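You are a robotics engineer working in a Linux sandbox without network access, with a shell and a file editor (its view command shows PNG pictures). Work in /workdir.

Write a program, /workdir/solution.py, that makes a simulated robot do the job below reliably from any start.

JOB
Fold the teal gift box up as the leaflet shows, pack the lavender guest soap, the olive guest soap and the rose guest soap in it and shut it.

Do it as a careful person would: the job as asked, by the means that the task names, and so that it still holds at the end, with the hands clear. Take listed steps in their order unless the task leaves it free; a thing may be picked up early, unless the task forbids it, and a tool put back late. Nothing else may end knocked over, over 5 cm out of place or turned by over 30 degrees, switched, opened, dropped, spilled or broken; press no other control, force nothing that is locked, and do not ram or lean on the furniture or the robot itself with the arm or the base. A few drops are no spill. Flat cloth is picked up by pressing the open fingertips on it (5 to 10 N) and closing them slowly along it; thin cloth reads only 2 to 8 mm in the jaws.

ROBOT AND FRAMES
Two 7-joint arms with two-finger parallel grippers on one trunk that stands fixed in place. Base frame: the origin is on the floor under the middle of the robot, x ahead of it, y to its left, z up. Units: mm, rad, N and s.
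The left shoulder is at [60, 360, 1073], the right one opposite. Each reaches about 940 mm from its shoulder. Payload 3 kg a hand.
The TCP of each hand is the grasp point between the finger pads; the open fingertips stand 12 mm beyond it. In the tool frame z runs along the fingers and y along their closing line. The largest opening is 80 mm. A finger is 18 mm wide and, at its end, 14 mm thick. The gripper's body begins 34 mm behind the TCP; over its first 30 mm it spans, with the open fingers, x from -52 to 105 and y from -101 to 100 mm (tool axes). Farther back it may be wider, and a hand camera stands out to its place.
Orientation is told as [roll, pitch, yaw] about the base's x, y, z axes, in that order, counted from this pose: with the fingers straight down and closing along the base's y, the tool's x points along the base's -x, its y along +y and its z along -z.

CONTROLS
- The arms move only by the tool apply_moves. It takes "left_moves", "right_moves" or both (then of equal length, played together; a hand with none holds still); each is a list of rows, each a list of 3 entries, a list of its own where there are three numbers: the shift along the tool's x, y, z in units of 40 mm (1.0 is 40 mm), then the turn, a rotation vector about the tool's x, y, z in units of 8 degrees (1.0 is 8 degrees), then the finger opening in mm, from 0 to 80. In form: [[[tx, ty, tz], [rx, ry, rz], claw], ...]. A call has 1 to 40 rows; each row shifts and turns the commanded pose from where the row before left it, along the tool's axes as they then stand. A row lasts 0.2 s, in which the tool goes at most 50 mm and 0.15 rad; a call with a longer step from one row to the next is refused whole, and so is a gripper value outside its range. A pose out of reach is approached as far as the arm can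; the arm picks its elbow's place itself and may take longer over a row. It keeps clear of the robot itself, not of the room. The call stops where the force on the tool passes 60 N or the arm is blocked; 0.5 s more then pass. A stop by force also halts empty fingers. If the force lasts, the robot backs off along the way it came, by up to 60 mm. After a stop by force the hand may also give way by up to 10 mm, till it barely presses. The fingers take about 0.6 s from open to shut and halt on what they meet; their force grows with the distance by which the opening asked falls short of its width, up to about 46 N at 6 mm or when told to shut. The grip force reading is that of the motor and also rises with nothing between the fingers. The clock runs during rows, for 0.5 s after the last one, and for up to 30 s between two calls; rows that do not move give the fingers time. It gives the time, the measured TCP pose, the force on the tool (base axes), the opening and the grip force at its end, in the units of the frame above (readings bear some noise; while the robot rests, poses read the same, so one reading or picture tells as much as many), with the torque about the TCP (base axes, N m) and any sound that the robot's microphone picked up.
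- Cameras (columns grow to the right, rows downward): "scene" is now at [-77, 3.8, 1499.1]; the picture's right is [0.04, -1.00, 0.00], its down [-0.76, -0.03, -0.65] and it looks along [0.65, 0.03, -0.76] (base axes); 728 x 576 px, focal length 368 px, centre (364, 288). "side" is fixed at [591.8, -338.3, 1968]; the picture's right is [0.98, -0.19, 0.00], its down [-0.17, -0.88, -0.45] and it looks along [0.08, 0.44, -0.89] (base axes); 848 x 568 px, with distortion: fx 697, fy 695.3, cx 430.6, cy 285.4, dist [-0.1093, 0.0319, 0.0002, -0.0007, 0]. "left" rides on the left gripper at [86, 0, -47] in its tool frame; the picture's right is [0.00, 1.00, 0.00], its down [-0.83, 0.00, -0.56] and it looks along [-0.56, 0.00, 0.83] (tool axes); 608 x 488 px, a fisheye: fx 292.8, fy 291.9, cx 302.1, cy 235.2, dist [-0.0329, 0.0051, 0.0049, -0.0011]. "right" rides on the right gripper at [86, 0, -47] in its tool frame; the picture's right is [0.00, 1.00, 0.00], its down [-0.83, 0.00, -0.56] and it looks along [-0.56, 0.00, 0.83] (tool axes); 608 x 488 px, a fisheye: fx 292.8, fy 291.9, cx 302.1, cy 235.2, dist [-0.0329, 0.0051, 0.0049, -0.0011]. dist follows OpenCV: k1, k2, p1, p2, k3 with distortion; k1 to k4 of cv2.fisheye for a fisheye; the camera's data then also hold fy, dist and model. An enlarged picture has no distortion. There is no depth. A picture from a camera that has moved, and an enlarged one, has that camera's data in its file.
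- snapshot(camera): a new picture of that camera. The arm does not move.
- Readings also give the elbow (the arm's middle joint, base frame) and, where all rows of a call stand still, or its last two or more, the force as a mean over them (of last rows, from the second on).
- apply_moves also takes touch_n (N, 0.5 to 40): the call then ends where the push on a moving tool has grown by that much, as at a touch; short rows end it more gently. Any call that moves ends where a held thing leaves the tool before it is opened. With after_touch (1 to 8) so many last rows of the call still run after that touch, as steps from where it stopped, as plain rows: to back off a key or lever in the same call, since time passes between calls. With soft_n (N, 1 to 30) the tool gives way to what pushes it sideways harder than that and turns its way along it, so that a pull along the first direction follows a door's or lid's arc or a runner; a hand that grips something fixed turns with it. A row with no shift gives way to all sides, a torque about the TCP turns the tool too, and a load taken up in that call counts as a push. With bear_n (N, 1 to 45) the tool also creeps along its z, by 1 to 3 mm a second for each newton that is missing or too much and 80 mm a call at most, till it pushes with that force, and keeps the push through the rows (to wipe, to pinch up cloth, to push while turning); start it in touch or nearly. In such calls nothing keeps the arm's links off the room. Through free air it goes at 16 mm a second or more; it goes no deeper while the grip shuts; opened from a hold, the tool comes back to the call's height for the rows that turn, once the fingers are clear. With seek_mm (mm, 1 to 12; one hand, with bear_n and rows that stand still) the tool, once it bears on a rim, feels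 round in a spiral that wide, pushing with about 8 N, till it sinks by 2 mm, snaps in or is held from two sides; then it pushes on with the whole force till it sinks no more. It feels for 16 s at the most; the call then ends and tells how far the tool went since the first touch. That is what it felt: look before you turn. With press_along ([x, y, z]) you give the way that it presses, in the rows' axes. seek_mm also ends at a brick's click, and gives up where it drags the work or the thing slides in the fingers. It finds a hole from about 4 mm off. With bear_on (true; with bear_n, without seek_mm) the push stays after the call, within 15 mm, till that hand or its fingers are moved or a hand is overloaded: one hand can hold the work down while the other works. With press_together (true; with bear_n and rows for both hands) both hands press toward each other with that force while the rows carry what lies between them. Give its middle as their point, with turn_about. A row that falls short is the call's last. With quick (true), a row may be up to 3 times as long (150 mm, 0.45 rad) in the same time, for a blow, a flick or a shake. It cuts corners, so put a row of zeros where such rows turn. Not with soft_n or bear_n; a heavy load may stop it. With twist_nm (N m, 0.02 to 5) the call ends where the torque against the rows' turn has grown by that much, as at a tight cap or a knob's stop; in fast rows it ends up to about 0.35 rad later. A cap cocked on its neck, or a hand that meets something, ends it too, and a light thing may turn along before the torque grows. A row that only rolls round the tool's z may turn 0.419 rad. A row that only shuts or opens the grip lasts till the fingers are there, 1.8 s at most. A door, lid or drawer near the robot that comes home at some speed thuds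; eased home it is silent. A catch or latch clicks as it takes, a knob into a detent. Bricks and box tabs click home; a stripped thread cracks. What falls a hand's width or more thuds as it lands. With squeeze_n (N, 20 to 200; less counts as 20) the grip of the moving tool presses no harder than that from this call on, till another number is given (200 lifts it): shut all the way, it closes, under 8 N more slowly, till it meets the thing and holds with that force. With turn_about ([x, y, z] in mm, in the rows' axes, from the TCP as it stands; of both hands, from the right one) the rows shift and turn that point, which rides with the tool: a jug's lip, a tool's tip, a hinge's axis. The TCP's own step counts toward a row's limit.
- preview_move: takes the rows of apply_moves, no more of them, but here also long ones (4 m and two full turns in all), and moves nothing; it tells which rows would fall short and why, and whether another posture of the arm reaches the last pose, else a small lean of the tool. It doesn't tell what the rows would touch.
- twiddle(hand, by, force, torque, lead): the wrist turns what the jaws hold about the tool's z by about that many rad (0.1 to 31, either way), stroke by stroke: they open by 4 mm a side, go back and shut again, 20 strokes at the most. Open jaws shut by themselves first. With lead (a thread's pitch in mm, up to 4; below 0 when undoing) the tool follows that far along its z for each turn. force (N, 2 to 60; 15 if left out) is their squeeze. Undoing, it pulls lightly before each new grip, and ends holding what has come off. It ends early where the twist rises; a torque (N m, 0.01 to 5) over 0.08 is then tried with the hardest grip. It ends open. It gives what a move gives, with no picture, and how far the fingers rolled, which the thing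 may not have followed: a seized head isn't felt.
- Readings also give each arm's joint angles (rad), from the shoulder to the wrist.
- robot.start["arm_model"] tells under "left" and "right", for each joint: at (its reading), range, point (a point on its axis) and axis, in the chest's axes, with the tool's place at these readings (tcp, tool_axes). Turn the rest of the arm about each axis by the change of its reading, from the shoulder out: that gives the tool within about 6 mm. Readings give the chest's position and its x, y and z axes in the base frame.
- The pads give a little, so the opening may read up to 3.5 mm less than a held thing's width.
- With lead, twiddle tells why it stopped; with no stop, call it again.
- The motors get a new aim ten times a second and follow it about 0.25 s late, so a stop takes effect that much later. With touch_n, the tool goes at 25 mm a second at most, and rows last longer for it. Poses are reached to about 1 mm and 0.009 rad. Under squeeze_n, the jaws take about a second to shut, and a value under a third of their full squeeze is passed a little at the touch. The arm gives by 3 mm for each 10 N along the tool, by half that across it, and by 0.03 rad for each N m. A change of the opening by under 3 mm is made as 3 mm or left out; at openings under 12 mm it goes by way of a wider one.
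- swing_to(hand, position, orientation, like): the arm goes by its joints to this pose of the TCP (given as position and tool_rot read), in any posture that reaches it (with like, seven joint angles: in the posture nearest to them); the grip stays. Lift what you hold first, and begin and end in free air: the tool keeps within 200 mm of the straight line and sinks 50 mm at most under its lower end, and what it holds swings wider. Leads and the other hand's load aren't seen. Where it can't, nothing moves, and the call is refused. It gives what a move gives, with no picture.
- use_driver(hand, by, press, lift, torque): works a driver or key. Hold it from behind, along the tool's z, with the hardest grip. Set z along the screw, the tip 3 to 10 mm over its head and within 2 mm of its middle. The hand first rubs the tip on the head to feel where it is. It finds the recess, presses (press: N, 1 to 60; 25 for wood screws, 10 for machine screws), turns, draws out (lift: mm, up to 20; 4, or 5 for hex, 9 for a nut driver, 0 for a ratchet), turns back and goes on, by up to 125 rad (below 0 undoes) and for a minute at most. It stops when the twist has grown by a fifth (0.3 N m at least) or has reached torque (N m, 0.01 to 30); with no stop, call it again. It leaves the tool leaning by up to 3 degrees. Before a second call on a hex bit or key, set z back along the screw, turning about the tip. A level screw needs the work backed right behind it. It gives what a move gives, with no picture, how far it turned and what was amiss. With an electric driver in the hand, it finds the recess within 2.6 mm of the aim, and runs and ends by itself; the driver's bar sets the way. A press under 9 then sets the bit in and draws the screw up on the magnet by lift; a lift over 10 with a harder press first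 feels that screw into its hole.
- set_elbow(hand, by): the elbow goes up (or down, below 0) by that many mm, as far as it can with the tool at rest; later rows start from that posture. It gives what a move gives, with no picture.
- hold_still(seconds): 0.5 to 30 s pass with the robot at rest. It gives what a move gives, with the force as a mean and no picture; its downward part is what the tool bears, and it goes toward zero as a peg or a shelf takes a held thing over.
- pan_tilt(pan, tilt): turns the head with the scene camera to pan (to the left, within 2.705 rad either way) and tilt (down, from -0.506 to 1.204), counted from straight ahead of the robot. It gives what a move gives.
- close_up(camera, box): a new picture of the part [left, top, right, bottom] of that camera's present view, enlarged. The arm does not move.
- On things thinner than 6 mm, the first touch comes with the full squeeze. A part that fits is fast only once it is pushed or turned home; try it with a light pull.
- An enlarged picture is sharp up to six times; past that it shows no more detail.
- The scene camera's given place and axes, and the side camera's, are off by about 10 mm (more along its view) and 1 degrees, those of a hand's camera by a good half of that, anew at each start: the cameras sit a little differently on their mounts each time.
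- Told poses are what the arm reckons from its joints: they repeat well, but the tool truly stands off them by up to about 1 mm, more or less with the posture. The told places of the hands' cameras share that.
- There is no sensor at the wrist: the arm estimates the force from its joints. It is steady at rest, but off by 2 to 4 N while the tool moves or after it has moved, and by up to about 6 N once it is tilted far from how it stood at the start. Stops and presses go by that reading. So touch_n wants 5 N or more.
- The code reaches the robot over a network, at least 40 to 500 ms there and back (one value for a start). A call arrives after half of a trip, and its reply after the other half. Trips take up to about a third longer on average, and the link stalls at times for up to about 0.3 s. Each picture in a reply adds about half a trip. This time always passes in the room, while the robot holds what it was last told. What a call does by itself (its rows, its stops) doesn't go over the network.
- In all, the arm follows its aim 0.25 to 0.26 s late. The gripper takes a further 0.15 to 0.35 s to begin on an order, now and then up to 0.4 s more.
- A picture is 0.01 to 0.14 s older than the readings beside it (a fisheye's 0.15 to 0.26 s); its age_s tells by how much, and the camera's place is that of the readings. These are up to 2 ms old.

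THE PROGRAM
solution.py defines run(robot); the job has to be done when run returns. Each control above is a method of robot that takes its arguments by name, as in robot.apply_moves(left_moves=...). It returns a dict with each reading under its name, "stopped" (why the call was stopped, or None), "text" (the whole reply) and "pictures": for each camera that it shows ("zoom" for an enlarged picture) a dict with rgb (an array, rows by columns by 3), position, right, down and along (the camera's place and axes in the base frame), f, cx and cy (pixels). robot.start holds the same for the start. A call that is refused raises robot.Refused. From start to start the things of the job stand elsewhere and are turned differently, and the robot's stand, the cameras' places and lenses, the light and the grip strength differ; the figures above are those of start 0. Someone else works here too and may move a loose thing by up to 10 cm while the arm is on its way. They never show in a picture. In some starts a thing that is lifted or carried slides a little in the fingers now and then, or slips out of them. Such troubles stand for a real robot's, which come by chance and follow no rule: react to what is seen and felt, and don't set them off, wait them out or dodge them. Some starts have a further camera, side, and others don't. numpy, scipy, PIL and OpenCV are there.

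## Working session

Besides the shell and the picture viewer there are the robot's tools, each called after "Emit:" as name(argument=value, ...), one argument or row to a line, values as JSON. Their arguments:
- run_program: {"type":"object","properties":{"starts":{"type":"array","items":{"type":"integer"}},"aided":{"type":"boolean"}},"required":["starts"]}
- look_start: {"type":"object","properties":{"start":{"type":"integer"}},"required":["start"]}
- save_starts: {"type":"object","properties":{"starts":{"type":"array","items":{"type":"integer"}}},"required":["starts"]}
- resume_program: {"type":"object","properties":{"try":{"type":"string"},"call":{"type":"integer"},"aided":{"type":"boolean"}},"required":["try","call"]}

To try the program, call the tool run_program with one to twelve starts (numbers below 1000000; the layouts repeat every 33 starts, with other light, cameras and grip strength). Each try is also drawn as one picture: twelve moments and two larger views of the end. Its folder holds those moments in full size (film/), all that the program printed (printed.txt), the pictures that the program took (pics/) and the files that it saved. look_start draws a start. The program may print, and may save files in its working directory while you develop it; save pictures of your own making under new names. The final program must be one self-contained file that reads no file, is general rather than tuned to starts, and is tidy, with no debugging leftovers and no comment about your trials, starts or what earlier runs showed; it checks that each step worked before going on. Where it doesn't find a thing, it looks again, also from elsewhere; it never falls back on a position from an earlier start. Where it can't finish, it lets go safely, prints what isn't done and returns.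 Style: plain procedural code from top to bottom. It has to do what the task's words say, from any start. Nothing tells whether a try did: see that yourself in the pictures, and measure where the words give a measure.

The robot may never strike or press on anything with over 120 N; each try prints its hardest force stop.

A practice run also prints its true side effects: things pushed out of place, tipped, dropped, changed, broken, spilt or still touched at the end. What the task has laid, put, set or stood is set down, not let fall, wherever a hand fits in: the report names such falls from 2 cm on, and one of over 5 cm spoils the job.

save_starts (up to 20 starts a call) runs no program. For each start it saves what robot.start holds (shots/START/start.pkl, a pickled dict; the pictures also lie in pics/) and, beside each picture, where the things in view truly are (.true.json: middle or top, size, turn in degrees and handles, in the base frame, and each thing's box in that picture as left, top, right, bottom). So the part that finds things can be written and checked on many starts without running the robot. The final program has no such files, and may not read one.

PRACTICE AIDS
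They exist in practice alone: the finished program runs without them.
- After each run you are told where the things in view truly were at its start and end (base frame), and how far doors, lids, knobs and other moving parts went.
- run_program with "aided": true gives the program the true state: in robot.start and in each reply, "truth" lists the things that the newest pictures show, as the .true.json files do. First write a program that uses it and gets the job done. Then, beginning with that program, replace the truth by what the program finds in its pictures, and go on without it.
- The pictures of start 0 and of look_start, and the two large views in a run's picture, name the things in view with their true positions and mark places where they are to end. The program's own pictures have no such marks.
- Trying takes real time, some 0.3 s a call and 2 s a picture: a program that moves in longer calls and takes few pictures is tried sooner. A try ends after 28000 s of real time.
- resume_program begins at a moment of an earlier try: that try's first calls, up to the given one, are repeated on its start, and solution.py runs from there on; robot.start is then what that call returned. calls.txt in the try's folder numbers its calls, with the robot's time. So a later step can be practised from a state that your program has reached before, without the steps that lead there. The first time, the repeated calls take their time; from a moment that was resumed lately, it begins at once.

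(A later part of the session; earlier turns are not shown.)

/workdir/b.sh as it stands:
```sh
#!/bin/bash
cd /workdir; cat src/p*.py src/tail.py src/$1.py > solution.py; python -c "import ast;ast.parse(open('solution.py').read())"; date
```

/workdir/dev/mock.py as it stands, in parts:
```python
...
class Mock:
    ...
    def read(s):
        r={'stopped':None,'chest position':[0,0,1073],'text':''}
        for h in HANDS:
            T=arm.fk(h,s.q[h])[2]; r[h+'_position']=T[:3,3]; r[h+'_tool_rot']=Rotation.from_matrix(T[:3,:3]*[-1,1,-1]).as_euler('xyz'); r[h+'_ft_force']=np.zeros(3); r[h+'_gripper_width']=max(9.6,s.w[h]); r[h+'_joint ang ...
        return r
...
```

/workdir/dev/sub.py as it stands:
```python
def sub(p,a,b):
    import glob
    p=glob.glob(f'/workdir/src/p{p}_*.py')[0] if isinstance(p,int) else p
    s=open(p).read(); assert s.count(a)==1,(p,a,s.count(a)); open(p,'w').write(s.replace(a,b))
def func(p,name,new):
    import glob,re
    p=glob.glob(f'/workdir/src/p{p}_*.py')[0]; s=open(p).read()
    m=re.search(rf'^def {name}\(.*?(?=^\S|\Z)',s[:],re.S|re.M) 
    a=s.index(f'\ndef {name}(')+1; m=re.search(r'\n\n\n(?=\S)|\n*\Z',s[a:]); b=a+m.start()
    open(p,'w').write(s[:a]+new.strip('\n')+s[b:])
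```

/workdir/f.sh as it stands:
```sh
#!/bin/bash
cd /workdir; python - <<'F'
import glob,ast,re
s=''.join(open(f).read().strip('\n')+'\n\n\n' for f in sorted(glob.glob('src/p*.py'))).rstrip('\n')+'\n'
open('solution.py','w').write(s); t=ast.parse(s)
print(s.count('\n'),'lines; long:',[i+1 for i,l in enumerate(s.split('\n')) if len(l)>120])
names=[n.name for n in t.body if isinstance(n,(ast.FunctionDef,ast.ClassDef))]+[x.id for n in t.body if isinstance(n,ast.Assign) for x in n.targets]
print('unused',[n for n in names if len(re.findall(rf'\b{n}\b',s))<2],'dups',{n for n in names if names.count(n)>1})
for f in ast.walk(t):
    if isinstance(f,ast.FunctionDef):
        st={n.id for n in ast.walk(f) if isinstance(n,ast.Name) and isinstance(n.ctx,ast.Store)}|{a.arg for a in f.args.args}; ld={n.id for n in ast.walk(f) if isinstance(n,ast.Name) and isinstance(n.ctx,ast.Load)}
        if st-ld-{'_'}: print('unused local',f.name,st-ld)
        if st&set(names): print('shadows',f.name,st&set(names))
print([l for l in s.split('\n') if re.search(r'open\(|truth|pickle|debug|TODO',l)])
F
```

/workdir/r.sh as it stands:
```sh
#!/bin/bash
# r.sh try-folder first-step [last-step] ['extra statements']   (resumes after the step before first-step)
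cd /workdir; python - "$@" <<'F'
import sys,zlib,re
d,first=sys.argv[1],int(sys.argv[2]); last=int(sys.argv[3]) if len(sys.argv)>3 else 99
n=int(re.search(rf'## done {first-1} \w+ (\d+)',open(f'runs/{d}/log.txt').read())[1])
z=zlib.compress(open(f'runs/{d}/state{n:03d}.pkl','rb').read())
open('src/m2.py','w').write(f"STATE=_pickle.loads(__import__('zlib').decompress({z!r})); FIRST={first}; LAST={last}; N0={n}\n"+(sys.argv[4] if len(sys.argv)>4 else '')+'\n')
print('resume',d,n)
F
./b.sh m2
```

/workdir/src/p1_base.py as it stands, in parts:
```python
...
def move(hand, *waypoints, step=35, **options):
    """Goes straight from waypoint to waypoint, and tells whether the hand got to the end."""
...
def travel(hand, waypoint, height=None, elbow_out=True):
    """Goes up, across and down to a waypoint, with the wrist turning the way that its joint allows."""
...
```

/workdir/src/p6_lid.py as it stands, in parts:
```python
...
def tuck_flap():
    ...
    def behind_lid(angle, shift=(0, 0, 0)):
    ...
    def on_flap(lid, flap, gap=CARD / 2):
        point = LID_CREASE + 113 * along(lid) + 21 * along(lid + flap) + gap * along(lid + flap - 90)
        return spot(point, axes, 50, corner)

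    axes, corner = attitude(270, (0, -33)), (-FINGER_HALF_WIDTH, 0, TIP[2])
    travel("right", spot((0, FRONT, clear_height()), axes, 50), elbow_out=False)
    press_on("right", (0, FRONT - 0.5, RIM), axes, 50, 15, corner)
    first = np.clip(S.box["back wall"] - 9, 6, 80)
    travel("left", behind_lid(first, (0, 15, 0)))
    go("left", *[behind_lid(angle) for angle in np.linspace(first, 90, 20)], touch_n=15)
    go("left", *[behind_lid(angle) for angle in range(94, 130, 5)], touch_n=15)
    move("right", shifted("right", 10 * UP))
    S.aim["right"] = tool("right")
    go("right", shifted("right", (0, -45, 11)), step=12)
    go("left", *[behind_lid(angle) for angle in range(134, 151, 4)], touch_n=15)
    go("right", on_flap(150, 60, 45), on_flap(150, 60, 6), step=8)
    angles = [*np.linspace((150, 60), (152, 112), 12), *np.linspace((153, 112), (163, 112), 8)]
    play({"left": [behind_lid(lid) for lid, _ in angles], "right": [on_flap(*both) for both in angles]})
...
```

Emit:
resume_program(
  try="107_start1054",
  call=446,
  aided=true,
)

```text
start 1054: the program ran to its end; ended at 1600 s after 202 calls; force stops 0; side effects: none; picture: runs/118_start1054/film.png
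truly, at the start (base frame, mm): teal gift box middle [480.0, 136.0, 746.0], turned -99.0 degrees; lavender guest soap middle [604.0, -171.0, 765.0], turned 110.0 degrees; teal gift box inside top [482.0, 136.0, 747.0], turned -99.0 degrees; olive guest soap middle [535.0, -192.0, 765.0], turned 107.0 degrees; rose guest soap middle [466.0, -213.0, 765.0], turned 104.0 degrees; soap drying board middle [535.0, -192.0, 749.0], turned 107.0 degrees; teal gift box left lid wing middle [664.0, 218.0, 746.0], turned to 0.0 degrees (shut 90.0, open 0.0); teal gift box left back ear middle [583.0, 242.0, 746.0], turned to 0.0 degrees (shut 90.0, open 0.0); hand towel middle [527.0, -481.0, 1177.0], its own corners [[406.0, -482.0, 1049.0], [644.0, -493.0, 1051.0], [642.0, -470.0, 1059.0], [409.0, -471.0, 1060.0]], 6% lying open; teal gift box lid middle [644.0, 110.0, 746.0], turned to -0.0 degrees (shut 90.0, open 0.0); teal gift box lid flap middle [719.0, 99.0, 746.0], turned to 0.0 degrees (shut 90.0, open 0.0); teal gift box back wall middle [565.0, 123.0, 746.0], turned to -0.0 degrees (shut 90.0, open 0.0); teal gift box left side middle [499.0, 255.0, 746.0], turned to 0.0 degrees (shut 90.0, open 0.0); teal gift box right lid wing middle [630.0, 2.0, 746.0], turned to 0.0 degrees (shut 90.0, open 0.0); teal gift box right back ear middle [546.0, 4.0, 746.0], turned to 0.0 degrees (shut 90.0, open 0.0); teal gift box left front ear middle [412.0, 269.0, 746.0], turned to -0.0 degrees (shut 90.0, open 0.0)
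truly, at the end (base frame, mm): teal gift box middle [548.0, 129.0, 746.0], turned 6.0 degrees; lavender guest soap middle [592.0, 141.0, 758.0], turned 95.0 degrees; teal gift box inside top [548.0, 131.0, 747.0], turned 6.0 degrees; olive guest soap middle [550.0, 139.0, 758.0], turned 95.0 degrees; rose guest soap middle [509.0, 134.0, 758.0], turned 95.0 degrees; hand towel middle [527.0, -481.0, 1177.0], its own corners [[406.0, -482.0, 1049.0], [644.0, -493.0, 1051.0], [642.0, -470.0, 1059.0], [409.0, -471.0, 1060.0]], 6% lying open; teal gift box left lid wing middle [440.0, 285.0, 773.0], turned to 94.4 degrees (shut 90.0, open 0.0); teal gift box lid flap middle [523.0, 361.0, 755.0], turned to 38.8 degrees (shut 90.0, open 0.0); teal gift box lid middle [531.0, 289.0, 756.0], turned to -35.5 degrees (shut 90.0, open 0.0); soap drying board middle [535.0, -192.0, 749.0], turned 107.0 degrees; teal gift box right lid wing middle [620.0, 304.0, 773.0], turned to 93.5 degrees (shut 90.0, open 0.0); teal gift box left back ear middle [472.0, 181.0, 770.0], turned to 87.2 degrees (shut 90.0, open 0.0); teal gift box back wall middle [539.0, 212.0, 756.0], turned to 25.1 degrees (shut 90.0, open 0.0)
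truly, parts that move: teal gift box left lid wing turns from 90 (shut) to 0 (open) degrees: 0 at the start, 0 to 161 on the way, 94.4 at the end; teal gift box left back ear turns from 90 (shut) to 0 (open) degrees: 0 at the start, -0.6 to 150.2 on the way, 87.2 at the end; teal gift box lid turns from 90 (shut) to 0 (open) degrees: -0 at the start, -58.1 to 0.9 on the way, -35.5 at the end; teal gift box lid flap turns from 90 (shut) to 0 (open) degrees: 0 at the start, 0 to 114.7 on the way, 38.8 at the end; teal gift box back wall turns from 90 (shut) to 0 (open) degrees: -0 at the start, -0.6 to 90.6 on the way, 25.1 at the end; teal gift box left side turns from 90 (shut) to 0 (open) degrees: 0 at the start, 0 to 134.4 on the way, 89.6 at the end; teal gift box right lid wing turns from 90 (shut) to 0 (open) degrees: 0 at the start, 0 to 159.2 on the way, 93.5 at the end; teal gift box right back ear turns from 90 (shut) to 0 (open) degrees: 0 at the start, -0.6 to 152.8 on the way, 87.2 at the end
LID AT 10.532444466710482
L [-96. 335. 229.] [-1.  2.  1.] None
L [  2. 252.  15.] [-2. 22. 14.] None
L [ -1.  89. 108.] [ 0.  2. -0.] None
L [ 1. 54. 80.] [2. 2. 2.] None
L [-0. 36. 58.] [1. 1. 1.] None
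L [ 0. 26. 41.] [1. 2. 1.] None
L [ 0. 30. 32.] [-0.  1.  0.] None
L [  0. 161.  67.] [-0.  0. -0.] None
shut_lid: the lid did not stay shut
L [-96. 334. 222.] [ 0.  1. -1.] None
L [  0. 243.  16.] [2. 5. 2.] None
L [  0.  89. 109.] [0. 2. 1.] None
L [ 0. 54. 80.] [1. 2. 1.] None
L [-1. 35. 58.] [1. 2. 1.] None
L [ 0. 27. 42.] [0. 2. 1.] None
L [ 0. 30. 31.] [0. 0. 1.] None
L [ -0. 160.  65.] [1. 0. 0.] None
shut_lid: the lid did not stay shut
L [-95. 331. 222.] [-1.  2. -0.] None
L [  0. 245.  12.] [0. 3. 4.] None
L [  1.  88. 109.] [2. 3. 0.] None
L [ 1. 54. 79.] [1. 1. 1.] None
L [-0. 35. 58.] [ 2.  2. -0.] None
L [ 0. 26. 41.] [1. 2. 1.] None
L [ 0. 30. 31.] [ 0.  2. -0.] None
L [ -0. 160.  66.] [ 1. -1.  0.] None
shut_lid: the lid did not stay shut
L [-97. 327. 223.] [-0.  2.  1.] None
L [  2. 245.  11.] [-2.  4.  2.] None
L [ -0.  88. 109.] [-0.  3.  0.] None
L [-0. 55. 80.] [2. 3. 0.] None
L [ 0. 34. 58.] [2. 3. 0.] None
L [-0. 27. 42.] [1. 3. 1.] None
L [ 1. 30. 31.] [ 0.  0. -0.] None
L [  0. 160.  67.] [ 0. -0. -1.] None
shut_lid: the lid did not stay shut
L [-93. 327. 222.] [-1.  2. -1.] None
L [  1. 245.  11.] [-0.  4.  2.] None
L [ -1.  88. 109.] [1. 2. 0.] None
L [ 1. 54. 80.] [2. 2. 1.] None
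L [-0. 35. 58.] [2. 2. 1.] None
L [ 0. 27. 41.] [1. 2. 0.] None
L [ 0. 31. 31.] [ 1.  2. -0.] None
L [ -1. 160.  65.] [ 1.  0. -2.] None
shut_lid: the lid did not stay shut
L [-95. 325. 223.] [-1.  2.  0.] None
L [  1. 244.  11.] [0. 5. 2.] None
L [  0.  89. 109.] [0. 3. 0.] None
L [ 1. 54. 80.] [0. 3. 0.] None
L [-0. 35. 58.] [ 0.  3. -0.] None
L [-0. 26. 41.] [1. 2. 2.] None
L [ 1. 30. 32.] [0. 2. 3.] None
L [ -0. 161.  67.] [ 1. -0.  1.] None
shut_lid: the lid did not stay shut
Not done: shutting the lid
```

```bash
cd /workdir && cat > /tmp/e.py <<'E'
exec(open('dev/sub.py').read())
sub(6,'''    travel("left", behind_lid(first, (0, 15, 0)))
''','''    travel("left", behind_lid(first, (0, 15, 60)))
    move("left", behind_lid(first, (0, 15, 0)), step=5, touch_n=10)
''')
E
python /tmp/e.py; ./r.sh 107_start1054 20 20 '
MOST_RETRIES=1
_tuck=tuck_flap
def tuck_flap():
    if not hasattr(S,"lowered"):
        S.lowered=1
        for hold in (3,20):
            axes, corner = attitude(270, (0, -33)), (-FINGER_HALF_WIDTH, 0, TIP[2])
            travel("right", spot((0, FRONT, clear_height()), axes, 50), elbow_out=False)
            press_on("right", (0, FRONT - 0.5, RIM), axes, 50, 20, corner)
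            travel("left", spot((0,88,60),attitude(90),40))
            move("left", spot((0,88,30),attitude(90),40),spot((0,98,2),attitude(90),40),step=5,touch_n=20); wait(hold)
            move("left", spot((0,88,120),attitude(90),40),step=10)
            look(); print("LID AT",S.box["back wall"])
            if S.box["back wall"]<20: break
    _play=globals()["play"]
    def spy(paths,**o):
        r=_play(paths,**o)
        if "left" in paths: print("L",where("left").round(),np.round(S.read["left_ft_force"]),S.read["stopped"])
        return r
    globals()["play"]=spy
    try: _tuck()
    finally: globals()["play"]=_play
'
```

```text
resume 107_start1054 446
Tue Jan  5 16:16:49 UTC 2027
```

Emit:
resume_program(
  try="107_start1054",
  call=446,
  aided=true,
)

```text
start 1054: the program ran to its end; ended at 1156 s after 63 calls; force stops 0; side effects: none; picture: runs/119_start1054/film.png
truly, at the start (base frame, mm): teal gift box middle [480.0, 136.0, 746.0], turned -99.0 degrees; lavender guest soap middle [604.0, -171.0, 765.0], turned 110.0 degrees; teal gift box inside top [482.0, 136.0, 747.0], turned -99.0 degrees; olive guest soap middle [535.0, -192.0, 765.0], turned 107.0 degrees; rose guest soap middle [466.0, -213.0, 765.0], turned 104.0 degrees; soap drying board middle [535.0, -192.0, 749.0], turned 107.0 degrees; teal gift box left lid wing middle [664.0, 218.0, 746.0], turned to 0.0 degrees (shut 90.0, open 0.0); teal gift box left back ear middle [583.0, 242.0, 746.0], turned to 0.0 degrees (shut 90.0, open 0.0); hand towel middle [527.0, -481.0, 1177.0], its own corners [[406.0, -482.0, 1049.0], [644.0, -493.0, 1051.0], [642.0, -470.0, 1059.0], [409.0, -471.0, 1060.0]], 6% lying open; teal gift box lid middle [644.0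, 110.0, 746.0], turned to -0.0 degrees (shut 90.0, open 0.0); teal gift box lid flap middle [719.0, 99.0, 746.0], turned to 0.0 degrees (shut 90.0, open 0.0); teal gift box back wall middle [565.0, 123.0, 746.0], turned to -0.0 degrees (shut 90.0, open 0.0); teal gift box left side middle [499.0, 255.0, 746.0], turned to 0.0 degrees (shut 90.0, open 0.0); teal gift box right lid wing middle [630.0, 2.0, 746.0], turned to 0.0 degrees (shut 90.0, open 0.0); teal gift box right back ear middle [546.0, 4.0, 746.0], turned to 0.0 degrees (shut 90.0, open 0.0); teal gift box left front ear middle [412.0, 269.0, 746.0], turned to -0.0 degrees (shut 90.0, open 0.0)
truly, at the end (base frame, mm): teal gift box middle [547.0, 100.0, 746.0], turned 5.0 degrees; lavender guest soap middle [592.0, 110.0, 758.0], turned 94.0 degrees; teal gift box inside top [547.0, 102.0, 747.0], turned 5.0 degrees; olive guest soap middle [549.0, 108.0, 758.0], turned 94.0 degrees; rose guest soap middle [508.0, 105.0, 758.0], turned 94.0 degrees; teal gift box wall top middle [552.0, 42.0, 794.0], turned to 92.6 degrees (shut 90.0, open 0.0); teal gift box lid flap middle [526.0, 329.0, 780.0], turned to 62.1 degrees (shut 90.0, open 0.0); teal gift box front wall middle [553.0, 38.0, 770.0], turned to 89.4 degrees (shut 90.0, open 0.0); teal gift box inner wall middle [552.0, 46.0, 770.0], turned to 86.5 degrees (shut 90.0, open 0.0); teal gift box left front ear middle [485.0, 36.0, 770.0], turned to 89.6 degrees (shut 90.0, open 0.0); teal gift box lid middle [532.0, 265.0, 757.0], turned to -1.7 degrees (shut 90.0, open 0.0); teal gift box right lid wing middle [622.0, 274.0, 774.0], turned to 93.6 degrees (shut 90.0, open 0.0); teal gift box left side middle [451.0, 91.0, 770.0], turned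 to 89.6 degrees (shut 90.0, open 0.0); teal gift box left lid wing middle [442.0, 258.0, 774.0], turned to 94.5 degrees (shut 90.0, open 0.0); teal gift box right side middle [643.0, 109.0, 770.0], turned to 89.6 degrees (shut 90.0, open 0.0); teal gift box left back ear middle [472.0, 153.0, 770.0], turned to 87.0 degrees (shut 90.0, open 0.0)
truly, parts that move: teal gift box left lid wing turns from 90 (shut) to 0 (open) degrees: 0 at the start, 0 to 94.5 on the way, 94.5 at the end; teal gift box left back ear turns from 90 (shut) to 0 (open) degrees: 0 at the start, 0 to 87 on the way, 87 at the end; teal gift box lid turns from 90 (shut) to 0 (open) degrees: -0 at the start, -1.7 to 0.1 on the way, -1.7 at the end; teal gift box lid flap turns from 90 (shut) to 0 (open) degrees: 0 at the start, 0 to 64.6 on the way, 62.1 at the end; teal gift box back wall turns from 90 (shut) to 0 (open) degrees: -0 at the start, -0 to 35 on the way, 6.7 at the end; teal gift box left side turns from 90 (shut) to 0 (open) degrees: 0 at the start, 0 to 89.6 on the way, 89.6 at the end; teal gift box right lid wing turns from 90 (shut) to 0 (open) degrees: 0 at the start, 0 to 93.6 on the way, 93.6 at the end; teal gift box right back ear turns from 90 (shut) to 0 (open) degrees: 0 at the start, 0 to 84.8 on the way, 84.8 at the end
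LID AT 5.488436990720189
L [-97. 335. 226.] [-0.  2.  1.] None
L [ -0. 244.  71.] [1. 1. 0.] None
L [ -0. 244.  36.] [1. 2. 1.] stopped in row 10 (left hand): the force on the tool changed by as much as was asked; the commanded pose now lies on the row's line, as far along as the tool got
L [  1. 243.  36.] [1. 1. 2.] stopped in row 1 (left hand): the force on the tool changed by as much as was asked; the commanded pose now lies on the row's line, as far along as the tool got
shut_lid: the left hand did not get where it was sent (stopped in row 1 (left hand): the force on the tool changed by as much as was asked; the commanded pose now lies on the row's line, as far along as the tool got)
L [-100.  332.  223.] [-1.  2.  1.] None
L [  0. 242.  71.] [-1.  2.  2.] None
L [  1. 245.  33.] [1. 2. 2.] stopped in row 10 (left hand): the force on the tool changed by as much as was asked; the commanded pose now lies on the row's line, as far along as the tool got
L [  2. 243.  33.] [2. 5. 6.] stopped in row 1 (left hand): the force on the tool changed by as much as was asked; the commanded pose now lies on the row's line, as far along as the tool got
shut_lid: the left hand did not get where it was sent (stopped in row 1 (left hand): the force on the tool changed by as much as was asked; the commanded pose now lies on the row's line, as far along as the tool got)
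Not done: shutting the lid
```

```bash
cd /workdir && sed -i 's/behind_lid(first, (0, 15, 60))/behind_lid(first, (0, 45, 60))/' src/p6_lid.py && ./b.sh m2
```

```text
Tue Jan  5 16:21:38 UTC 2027
```

Emit:
resume_program(
  try="107_start1054",
  call=446,
  aided=true,
)

```text
start 1054: the program ran to its end; ended at 1242 s after 84 calls; force stops 0; side effects: none; picture: runs/120_start1054/film.png
truly, at the start (base frame, mm): teal gift box middle [480.0, 136.0, 746.0], turned -99.0 degrees; lavender guest soap middle [604.0, -171.0, 765.0], turned 110.0 degrees; teal gift box inside top [482.0, 136.0, 747.0], turned -99.0 degrees; olive guest soap middle [535.0, -192.0, 765.0], turned 107.0 degrees; rose guest soap middle [466.0, -213.0, 765.0], turned 104.0 degrees; soap drying board middle [535.0, -192.0, 749.0], turned 107.0 degrees; teal gift box left lid wing middle [664.0, 218.0, 746.0], turned to 0.0 degrees (shut 90.0, open 0.0); teal gift box left back ear middle [583.0, 242.0, 746.0], turned to 0.0 degrees (shut 90.0, open 0.0); hand towel middle [527.0, -481.0, 1177.0], its own corners [[406.0, -482.0, 1049.0], [644.0, -493.0, 1051.0], [642.0, -470.0, 1059.0], [409.0, -471.0, 1060.0]], 6% lying open; teal gift box lid middle [644.0, 110.0, 746.0], turned to -0.0 degrees (shut 90.0, open 0.0); teal gift box lid flap middle [719.0, 99.0, 746.0], turned to 0.0 degrees (shut 90.0, open 0.0); teal gift box back wall middle [565.0, 123.0, 746.0], turned to -0.0 degrees (shut 90.0, open 0.0); teal gift box left side middle [499.0, 255.0, 746.0], turned to 0.0 degrees (shut 90.0, open 0.0); teal gift box right lid wing middle [630.0, 2.0, 746.0], turned to 0.0 degrees (shut 90.0, open 0.0); teal gift box right back ear middle [546.0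, 4.0, 746.0], turned to 0.0 degrees (shut 90.0, open 0.0); teal gift box left front ear middle [412.0, 269.0, 746.0], turned to -0.0 degrees (shut 90.0, open 0.0)
truly, at the end (base frame, mm): teal gift box middle [552.0, 93.0, 746.0], turned 6.0 degrees; lavender guest soap middle [596.0, 104.0, 758.0], turned 95.0 degrees; teal gift box inside top [551.0, 95.0, 747.0], turned 6.0 degrees; olive guest soap middle [554.0, 102.0, 758.0], turned 95.0 degrees; rose guest soap middle [513.0, 99.0, 758.0], turned 94.0 degrees; hand towel middle [527.0, -481.0, 1177.0], its own corners [[406.0, -482.0, 1049.0], [644.0, -493.0, 1051.0], [642.0, -470.0, 1059.0], [409.0, -471.0, 1060.0]], 6% lying open; soap drying board middle [535.0, -192.0, 749.0], turned 107.0 degrees
truly, parts that move: teal gift box left lid wing turns from 90 (shut) to 0 (open) degrees: 0 at the start, 0 to 94.5 on the way, 93.9 at the end; teal gift box left back ear turns from 90 (shut) to 0 (open) degrees: 0 at the start, 0 to 90.1 on the way, 89.4 at the end; teal gift box lid turns from 90 (shut) to 0 (open) degrees: -0 at the start, -0.8 to 95.6 on the way, 95.6 at the end; teal gift box lid flap turns from 90 (shut) to 0 (open) degrees: 0 at the start, 0 to 110.2 on the way, 84 at the end; teal gift box back wall turns from 90 (shut) to 0 (open) degrees: -0 at the start, -0 to 90.5 on the way, 87.6 at the end; teal gift box left side turns from 90 (shut) to 0 (open) degrees: 0 at the start, 0 to 89.8 on the way, 89.8 at the end; teal gift box right lid wing turns from 90 (shut) to 0 (open) degrees: 0 at the start, 0 to 93.6 on the way, 93 at the end; teal gift box right back ear turns from 90 (shut) to 0 (open) degrees: 0 at the start, 0 to 90.1 on the way, 89.4 at the end
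LID AT 7.1955630849389784
L [-97. 346. 225.] [-1.  2.  0.] None
L [  1. 273.  72.] [0. 2. 0.] None
L [  0. 244.  11.] [1. 2. 1.] None
L [  2. 187. 104.] [-2.  6.  5.] stopped in row 11 (left hand): the force on the tool changed by as much as was asked; the commanded pose now lies on the row's line, as far along as the tool got
shut_lid: the left hand did not get where it was sent (stopped in row 11 (left hand): the force on the tool changed by as much as was asked; the commanded pose now lies on the row's line, as far along as the tool got)
L [-94. 348. 237.] [-1.  1. -0.] None
L [  0. 271.  75.] [1. 0. 0.] None
L [  0. 243.  17.] [1. 1. 1.] None
L [  0.  90. 110.] [ 1.  3. -0.] None
L [ 0. 55. 81.] [2. 3. 2.] None
L [ 1. 35. 58.] [0. 2. 4.] None
L [ 1. 29. 43.] [2. 6. 8.] None
L [ 0. 29. 31.] [1. 0. 1.] None
L [  0. 159.  66.] [ 1. -0.  0.] None
The box is folded, packed and shut.
```

```bash
cd /workdir && sed -i 's/spot((0,98,2),attitude(90),40)/spot((0,98,12),attitude(90),40)/; s/\["back wall"\]<20: break/["back wall"]<25: break/' src/m2.py && ./b.sh m2
```

```text
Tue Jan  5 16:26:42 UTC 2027
```

Emit:
resume_program(
  try="107_start1054",
  call=446,
  aided=true,
)

```text
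start 1054: the program ran to its end; ended at 1185 s after 61 calls; force stops 0; side effects: none; picture: runs/121_start1054/film.png
truly, at the start (base frame, mm): teal gift box middle [480.0, 136.0, 746.0], turned -99.0 degrees; lavender guest soap middle [604.0, -171.0, 765.0], turned 110.0 degrees; teal gift box inside top [482.0, 136.0, 747.0], turned -99.0 degrees; olive guest soap middle [535.0, -192.0, 765.0], turned 107.0 degrees; rose guest soap middle [466.0, -213.0, 765.0], turned 104.0 degrees; soap drying board middle [535.0, -192.0, 749.0], turned 107.0 degrees; teal gift box left lid wing middle [664.0, 218.0, 746.0], turned to 0.0 degrees (shut 90.0, open 0.0); teal gift box left back ear middle [583.0, 242.0, 746.0], turned to 0.0 degrees (shut 90.0, open 0.0); hand towel middle [527.0, -481.0, 1177.0], its own corners [[406.0, -482.0, 1049.0], [644.0, -493.0, 1051.0], [642.0, -470.0, 1059.0], [409.0, -471.0, 1060.0]], 6% lying open; teal gift box lid middle [644.0, 110.0, 746.0], turned to -0.0 degrees (shut 90.0, open 0.0); teal gift box lid flap middle [719.0, 99.0, 746.0], turned to 0.0 degrees (shut 90.0, open 0.0); teal gift box back wall middle [565.0, 123.0, 746.0], turned to -0.0 degrees (shut 90.0, open 0.0); teal gift box left side middle [499.0, 255.0, 746.0], turned to 0.0 degrees (shut 90.0, open 0.0); teal gift box right lid wing middle [630.0, 2.0, 746.0], turned to 0.0 degrees (shut 90.0, open 0.0); teal gift box right back ear middle [546.0, 4.0, 746.0], turned to 0.0 degrees (shut 90.0, open 0.0); teal gift box left front ear middle [412.0, 269.0, 746.0], turned to -0.0 degrees (shut 90.0, open 0.0)
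truly, at the end (base frame, mm): teal gift box middle [547.0, 94.0, 746.0], turned 5.0 degrees; lavender guest soap middle [592.0, 105.0, 758.0], turned 93.0 degrees; teal gift box inside top [547.0, 96.0, 747.0], turned 5.0 degrees; olive guest soap middle [550.0, 104.0, 758.0], turned 93.0 degrees; rose guest soap middle [509.0, 102.0, 758.0], turned 93.0 degrees; hand towel middle [527.0, -481.0, 1177.0], its own corners [[406.0, -482.0, 1049.0], [644.0, -493.0, 1051.0], [642.0, -470.0, 1059.0], [409.0, -471.0, 1060.0]], 6% lying open; soap drying board middle [535.0, -192.0, 749.0], turned 107.0 degrees
truly, parts that move: teal gift box left lid wing turns from 90 (shut) to 0 (open) degrees: 0 at the start, 0 to 94.5 on the way, 93.9 at the end; teal gift box left back ear turns from 90 (shut) to 0 (open) degrees: 0 at the start, 0 to 90.1 on the way, 89.4 at the end; teal gift box lid turns from 90 (shut) to 0 (open) degrees: -0 at the start, -1.3 to 95.5 on the way, 95.5 at the end; teal gift box lid flap turns from 90 (shut) to 0 (open) degrees: 0 at the start, 0 to 107.5 on the way, 84.1 at the end; teal gift box back wall turns from 90 (shut) to 0 (open) degrees: -0 at the start, -0 to 90.5 on the way, 87.6 at the end; teal gift box left side turns from 90 (shut) to 0 (open) degrees: 0 at the start, 0 to 89.8 on the way, 89.8 at the end; teal gift box right lid wing turns from 90 (shut) to 0 (open) degrees: 0 at the start, 0 to 93.6 on the way, 93 at the end; teal gift box right back ear turns from 90 (shut) to 0 (open) degrees: 0 at the start, 0 to 90.1 on the way, 89.5 at the end
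LID AT 20.322802940509575
L [-95. 347. 238.] [-2.  1.  1.] None
L [  0. 270.  85.] [ 1.  2. -1.] None
L [  1. 241.  25.] [0. 2. 1.] None
L [ -0.  89. 109.] [0. 3. 2.] None
L [ 0. 55. 80.] [2. 3. 2.] None
L [-0. 35. 58.] [1. 2. 3.] None
L [ 2. 30. 43.] [1. 8. 7.] None
L [ 1. 29. 31.] [2. 2. 3.] None
L [  0. 160.  67.] [ 1. -1.  0.] None
The box is folded, packed and shut.
```

```bash
cd /workdir && ./f.sh && cp solution.py final_122.py && rm -rf src_bak_122 && cp -r src src_bak_122 && wc -l solution.py && diff final_116.py final_122.py
```

```text
1653 lines; long: []
unused ['run'] dups set()
[]
1653 solution.py
1225c1225,1226
<         opening, lean = np.interp(angle, [70, 110], [0, 80]), np.interp(angle, [163, 178], [38, 25])
---
>         opening = np.interp(angle, [70, 110], [0, 80])
>         lean = np.interp(angle, [6, 20, 163, 178], [22, 38, 38, 25])  # low down, the palm has to clear the table
1239,1240c1240,1242
<     first = min(S.box["back wall"] - 9, 80)
<     travel("left", behind_lid(first, (0, 15, 0)))
---
>     first = np.clip(S.box["back wall"] - 9, 6, 80)
>     travel("left", behind_lid(first, (0, 45, 60)))
>     move("left", behind_lid(first, (0, 15, 0)), step=5, touch_n=10)
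```

Emit:
run_program(
  starts=[1100,1101,1102,1103,1104,1105,1106,1107,1108,1109,1110,1111],
)

```text
start 1100: the program ran to its end; ended at 1349 s after 580 calls; force stops 0; side effects: none; picture: runs/122_start1100/film.png
truly, at the start (base frame, mm): teal gift box middle [644.0, 329.0, 739.0], turned 47.0 degrees; lavender guest soap middle [659.0, -68.0, 758.0], turned -55.0 degrees; teal gift box inside top [643.0, 330.0, 741.0], turned 47.0 degrees; olive guest soap middle [720.0, -29.0, 758.0], turned -58.0 degrees; rose guest soap middle [781.0, 9.0, 758.0], turned -61.0 degrees; hand towel middle [687.0, -355.0, 1171.0], its own corners [[568.0, -373.0, 1043.0], [806.0, -351.0, 1044.0], [801.0, -328.0, 1053.0], [570.0, -362.0, 1054.0]], 6% lying open; soap drying board middle [720.0, -29.0, 743.0], turned -58.0 degrees; teal gift box left back ear middle [500.0, 298.0, 739.0], turned to 0.0 degrees (shut 90.0, open 0.0); teal gift box left lid wing middle [446.0, 363.0, 739.0], turned to 0.0 degrees (shut 90.0, open 0.0); teal gift box left side middle [563.0, 240.0, 739.0], turned to 0.0 degrees (shut 90.0, open 0.0); teal gift box back wall middle [581.0, 387.0, 739.0], turned to -0.0 degrees (shut 90.0, open 0.0); teal gift box lid middle [522.0, 442.0, 739.0], turned to -0.0 degrees (shut 90.0, open 0.0); teal gift box left front ear middle [627.0, 181.0, 739.0], turned to -0.0 degrees (shut 90.0, open 0.0); teal gift box lid flap middle [466.0, 493.0, 739.0], turned to 0.0 degrees (shut 90.0, open 0.0); teal gift box front wall middle [707.0, 271.0, 739.0], turned to -0.0 degrees (shut 90.0, open 0.0); teal gift box right lid wing middle [595.0, 524.0, 739.0], turned to 0.0 degrees (shut 90.0, open 0.0)
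truly, at the end (base frame, mm): teal gift box middle [562.0, 133.0, 739.0], turned 4.0 degrees; lavender guest soap middle [602.0, 142.0, 751.0], turned -87.0 degrees; teal gift box inside top [562.0, 134.0, 741.0], turned 4.0 degrees; olive guest soap middle [561.0, 140.0, 751.0], turned -87.0 degrees; rose guest soap middle [520.0, 138.0, 751.0], turned 92.0 degrees; hand towel middle [687.0, -355.0, 1171.0], its own corners [[568.0, -373.0, 1043.0], [806.0, -351.0, 1044.0], [801.0, -328.0, 1053.0], [570.0, -362.0, 1054.0]], 6% lying open; teal gift box left back ear middle [488.0, 186.0, 763.0], turned to 89.5 degrees (shut 90.0, open 0.0)
truly, parts that move: teal gift box left back ear turns from 90 (shut) to 0 (open) degrees: 0 at the start, 0 to 148.8 on the way, 89.5 at the end; teal gift box left lid wing turns from 90 (shut) to 0 (open) degrees: 0 at the start, 0 to 162.5 on the way, 94 at the end; teal gift box left side turns from 90 (shut) to 0 (open) degrees: 0 at the start, 0 to 133.8 on the way, 89.8 at the end; teal gift box back wall turns from 90 (shut) to 0 (open) degrees: -0 at the start, -0.6 to 90.5 on the way, 87.6 at the end; teal gift box lid turns from 90 (shut) to 0 (open) degrees: -0 at the start, -0.3 to 95.6 on the way, 95.6 at the end; teal gift box left front ear turns from 90 (shut) to 0 (open) degrees: -0 at the start, -0 to 127.4 on the way, 89.6 at the end; teal gift box lid flap turns from 90 (shut) to 0 (open) degrees: 0 at the start, 0 to 114 on the way, 84.1 at the end; teal gift box front wall turns from 90 (shut) to 0 (open) degrees: -0 at the start, -0 to 90.5 on the way, 89.4 at the end
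The box is folded, packed and shut.

start 1101: the program ran to its end; ended at 1269 s after 549 calls; force stops 0; side effects: none; picture: runs/122_start1101/film.png
truly, at the start (base frame, mm): teal gift box middle [657.0, 175.0, 745.0], turned 16.0 degrees; lavender guest soap middle [870.0, -111.0, 764.0], turned 108.0 degrees; teal gift box inside top [656.0, 176.0, 747.0], turned 16.0 degrees; olive guest soap middle [801.0, -130.0, 764.0], turned 105.0 degrees; rose guest soap middle [731.0, -148.0, 764.0], turned 102.0 degrees; teal gift box back wall middle [634.0, 257.0, 745.0], turned to -0.0 degrees (shut 90.0, open 0.0); teal gift box lid middle [612.0, 335.0, 745.0], turned to -0.0 degrees (shut 90.0, open 0.0); teal gift box left back ear middle [518.0, 224.0, 745.0], turned to 0.0 degrees (shut 90.0, open 0.0); teal gift box right back ear middle [750.0, 289.0, 745.0], turned to 0.0 degrees (shut 90.0, open 0.0); teal gift box left side middle [540.0, 142.0, 745.0], turned to 0.0 degrees (shut 90.0, open 0.0); teal gift box right side middle [773.0, 207.0, 745.0], turned to 0.0 degrees (shut 90.0, open 0.0); teal gift box left lid wing middle [506.0, 308.0, 745.0], turned to 0.0 degrees (shut 90.0, open 0.0); teal gift box right lid wing middle [717.0, 367.0, 745.0], turned to 0.0 degrees (shut 90.0, open 0.0); teal gift box front wall middle [680.0, 92.0, 745.0], turned to -0.0 degrees (shut 90.0, open 0.0); teal gift box lid flap middle [592.0, 408.0, 745.0], turned to 0.0 degrees (shut 90.0, open 0.0); teal gift box wall top middle [687.0, 65.0, 745.0], turned to -0.0 degrees (shut 90.0, open 0.0)
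truly, at the end (base frame, mm): teal gift box middle [613.0, 54.0, 745.0], turned -1.0 degrees; lavender guest soap middle [654.0, 61.0, 757.0], turned -93.0 degrees; teal gift box inside top [613.0, 56.0, 747.0], turned -1.0 degrees; olive guest soap middle [611.0, 62.0, 757.0], turned 88.0 degrees; rose guest soap middle [570.0, 63.0, 757.0], turned 89.0 degrees; hand towel middle [653.0, -415.0, 1177.0], its own corners [[532.0, -415.0, 1049.0], [770.0, -429.0, 1051.0], [768.0, -405.0, 1059.0], [535.0, -404.0, 1060.0]], 6% lying open
truly, parts that move: teal gift box back wall turns from 90 (shut) to 0 (open) degrees: -0 at the start, -0.7 to 90.5 on the way, 87.5 at the end; teal gift box lid turns from 90 (shut) to 0 (open) degrees: -0 at the start, -0.4 to 94.8 on the way, 94.8 at the end; teal gift box left back ear turns from 90 (shut) to 0 (open) degrees: 0 at the start, 0 to 150.5 on the way, 89.4 at the end; teal gift box right back ear turns from 90 (shut) to 0 (open) degrees: 0 at the start, 0 to 149.8 on the way, 89.4 at the end; teal gift box left side turns from 90 (shut) to 0 (open) degrees: 0 at the start, 0 to 131.8 on the way, 89.6 at the end; teal gift box right side turns from 90 (shut) to 0 (open) degrees: 0 at the start, 0 to 133.4 on the way, 89.7 at the end; teal gift box left lid wing turns from 90 (shut) to 0 (open) degrees: 0 at the start, 0 to 161.6 on the way, 94.3 at the end; teal gift box right lid wing turns from 90 (shut) to 0 (open) degrees: 0 at the start, 0 to 159.6 on the way, 93.1 at the end
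The box is folded, packed and shut.

start 1102: the program ran to its end; ended at 1265 s after 577 calls; force stops 0; side effects: none; picture: runs/122_start1102/film.png
truly, at the start (base frame, mm): teal gift box middle [626.0, 175.0, 743.0], turned -83.0 degrees; lavender guest soap middle [749.0, -143.0, 762.0], turned -19.0 degrees; teal gift box inside top [628.0, 175.0, 744.0], turned -83.0 degrees; olive guest soap middle [776.0, -77.0, 762.0], turned -22.0 degrees; rose guest soap middle [803.0, -10.0, 762.0], turned -25.0 degrees; teal gift box left side middle [612.0, 295.0, 743.0], turned to 0.0 degrees (shut 90.0, open 0.0); teal gift box left front ear middle [525.0, 284.0, 743.0], turned to -0.0 degrees (shut 90.0, open 0.0); teal gift box left back ear middle [697.0, 305.0, 743.0], turned to 0.0 degrees (shut 90.0, open 0.0); hand towel middle [724.0, -410.0, 1174.0], its own corners [[604.0, -426.0, 1046.0], [842.0, -408.0, 1048.0], [837.0, -385.0, 1056.0], [606.0, -415.0, 1057.0]], 6% lying open; teal gift box front wall middle [541.0, 165.0, 743.0], turned to -0.0 degrees (shut 90.0, open 0.0); teal gift box right front ear middle [554.0, 45.0, 743.0], turned to -0.0 degrees (shut 90.0, open 0.0); teal gift box left lid wing middle [781.0, 304.0, 743.0], turned to 0.0 degrees (shut 90.0, open 0.0); teal gift box wall top middle [514.0, 162.0, 743.0], turned to -0.0 degrees (shut 90.0, open 0.0); teal gift box back wall middle [711.0, 185.0, 743.0], turned to -0.0 degrees (shut 90.0, open 0.0); teal gift box inner wall middle [487.0, 159.0, 743.0], turned to -0.0 degrees (shut 90.0, open 0.0); teal gift box right side middle [640.0, 55.0, 743.0], turned to 0.0 degrees (shut 90.0, open 0.0)
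truly, at the end (base frame, mm): teal gift box middle [602.0, 95.0, 743.0], turned 5.0 degrees; lavender guest soap middle [642.0, 104.0, 755.0], turned -86.0 degrees; teal gift box inside top [601.0, 96.0, 744.0], turned 5.0 degrees; olive guest soap middle [603.0, 101.0, 755.0], turned -86.0 degrees; rose guest soap middle [550.0, 97.0, 755.0], turned -176.0 degrees; hand towel middle [724.0, -410.0, 1174.0], its own corners [[604.0, -426.0, 1046.0], [842.0, -408.0, 1048.0], [837.0, -385.0, 1056.0], [606.0, -415.0, 1057.0]], 6% lying open
truly, parts that move: teal gift box left side turns from 90 (shut) to 0 (open) degrees: 0 at the start, 0 to 133.1 on the way, 89.6 at the end; teal gift box left front ear turns from 90 (shut) to 0 (open) degrees: -0 at the start, -0 to 132.6 on the way, 89.6 at the end; teal gift box left back ear turns from 90 (shut) to 0 (open) degrees: 0 at the start, 0 to 147.4 on the way, 89.5 at the end; teal gift box front wall turns from 90 (shut) to 0 (open) degrees: -0 at the start, -0 to 94.5 on the way, 89.4 at the end; teal gift box right front ear turns from 90 (shut) to 0 (open) degrees: -0 at the start, -0 to 133.7 on the way, 89.6 at the end; teal gift box left lid wing turns from 90 (shut) to 0 (open) degrees: 0 at the start, 0 to 160.4 on the way, 94 at the end; teal gift box wall top turns from 90 (shut) to 0 (open) degrees: -0 at the start, -1.2 to 97.3 on the way, 92 at the end; teal gift box back wall turns from 90 (shut) to 0 (open) degrees: -0 at the start, -0.7 to 90.5 on the way, 89.3 at the end
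pack_soap: the right hand did not get where it was sent (stopped in row 4 (right hand): the held thing left the tool; the commanded pose is now the measured one)
The box is folded, packed and shut.

start 1103: the program ran to its end; ended at 1181 s after 577 calls; force stops 0; side effects: none; picture: runs/122_start1103/film.png
truly, at the start (base frame, mm): teal gift box middle [600.0, -25.0, 742.0], turned -34.0 degrees; lavender guest soap middle [562.0, -360.0, 761.0], turned -68.0 degrees; teal gift box inside top [601.0, -23.0, 744.0], turned -34.0 degrees; olive guest soap middle [630.0, -336.0, 761.0], turned -71.0 degrees; rose guest soap middle [698.0, -313.0, 761.0], turned -74.0 degrees; teal gift box left side middle [500.0, 42.0, 742.0], turned to 0.0 degrees (shut 90.0, open 0.0); teal gift box left back ear middle [547.0, 113.0, 742.0], turned to 0.0 degrees (shut 90.0, open 0.0); hand towel middle [512.0, -666.0, 1173.0], its own corners [[393.0, -646.0, 1045.0], [626.0, -698.0, 1047.0], [628.0, -675.0, 1055.0], [398.0, -636.0, 1057.0]], 6% lying open; teal gift box left front ear middle [452.0, -31.0, 742.0], turned to -0.0 degrees (shut 90.0, open 0.0); teal gift box left lid wing middle [603.0, 177.0, 742.0], turned to 0.0 degrees (shut 90.0, open 0.0); teal gift box back wall middle [648.0, 47.0, 742.0], turned to -0.0 degrees (shut 90.0, open 0.0); teal gift box front wall middle [553.0, -96.0, 742.0], turned to -0.0 degrees (shut 90.0, open 0.0); teal gift box wall top middle [538.0, -119.0, 742.0], turned to -0.0 degrees (shut 90.0, open 0.0); soap drying board middle [630.0, -336.0, 746.0], turned -71.0 degrees; teal gift box inner wall middle [523.0, -141.0, 742.0], turned to -0.0 degrees (shut 90.0, open 0.0); teal gift box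 lid middle [692.0, 114.0, 742.0], turned to -0.0 degrees (shut 90.0, open 0.0)
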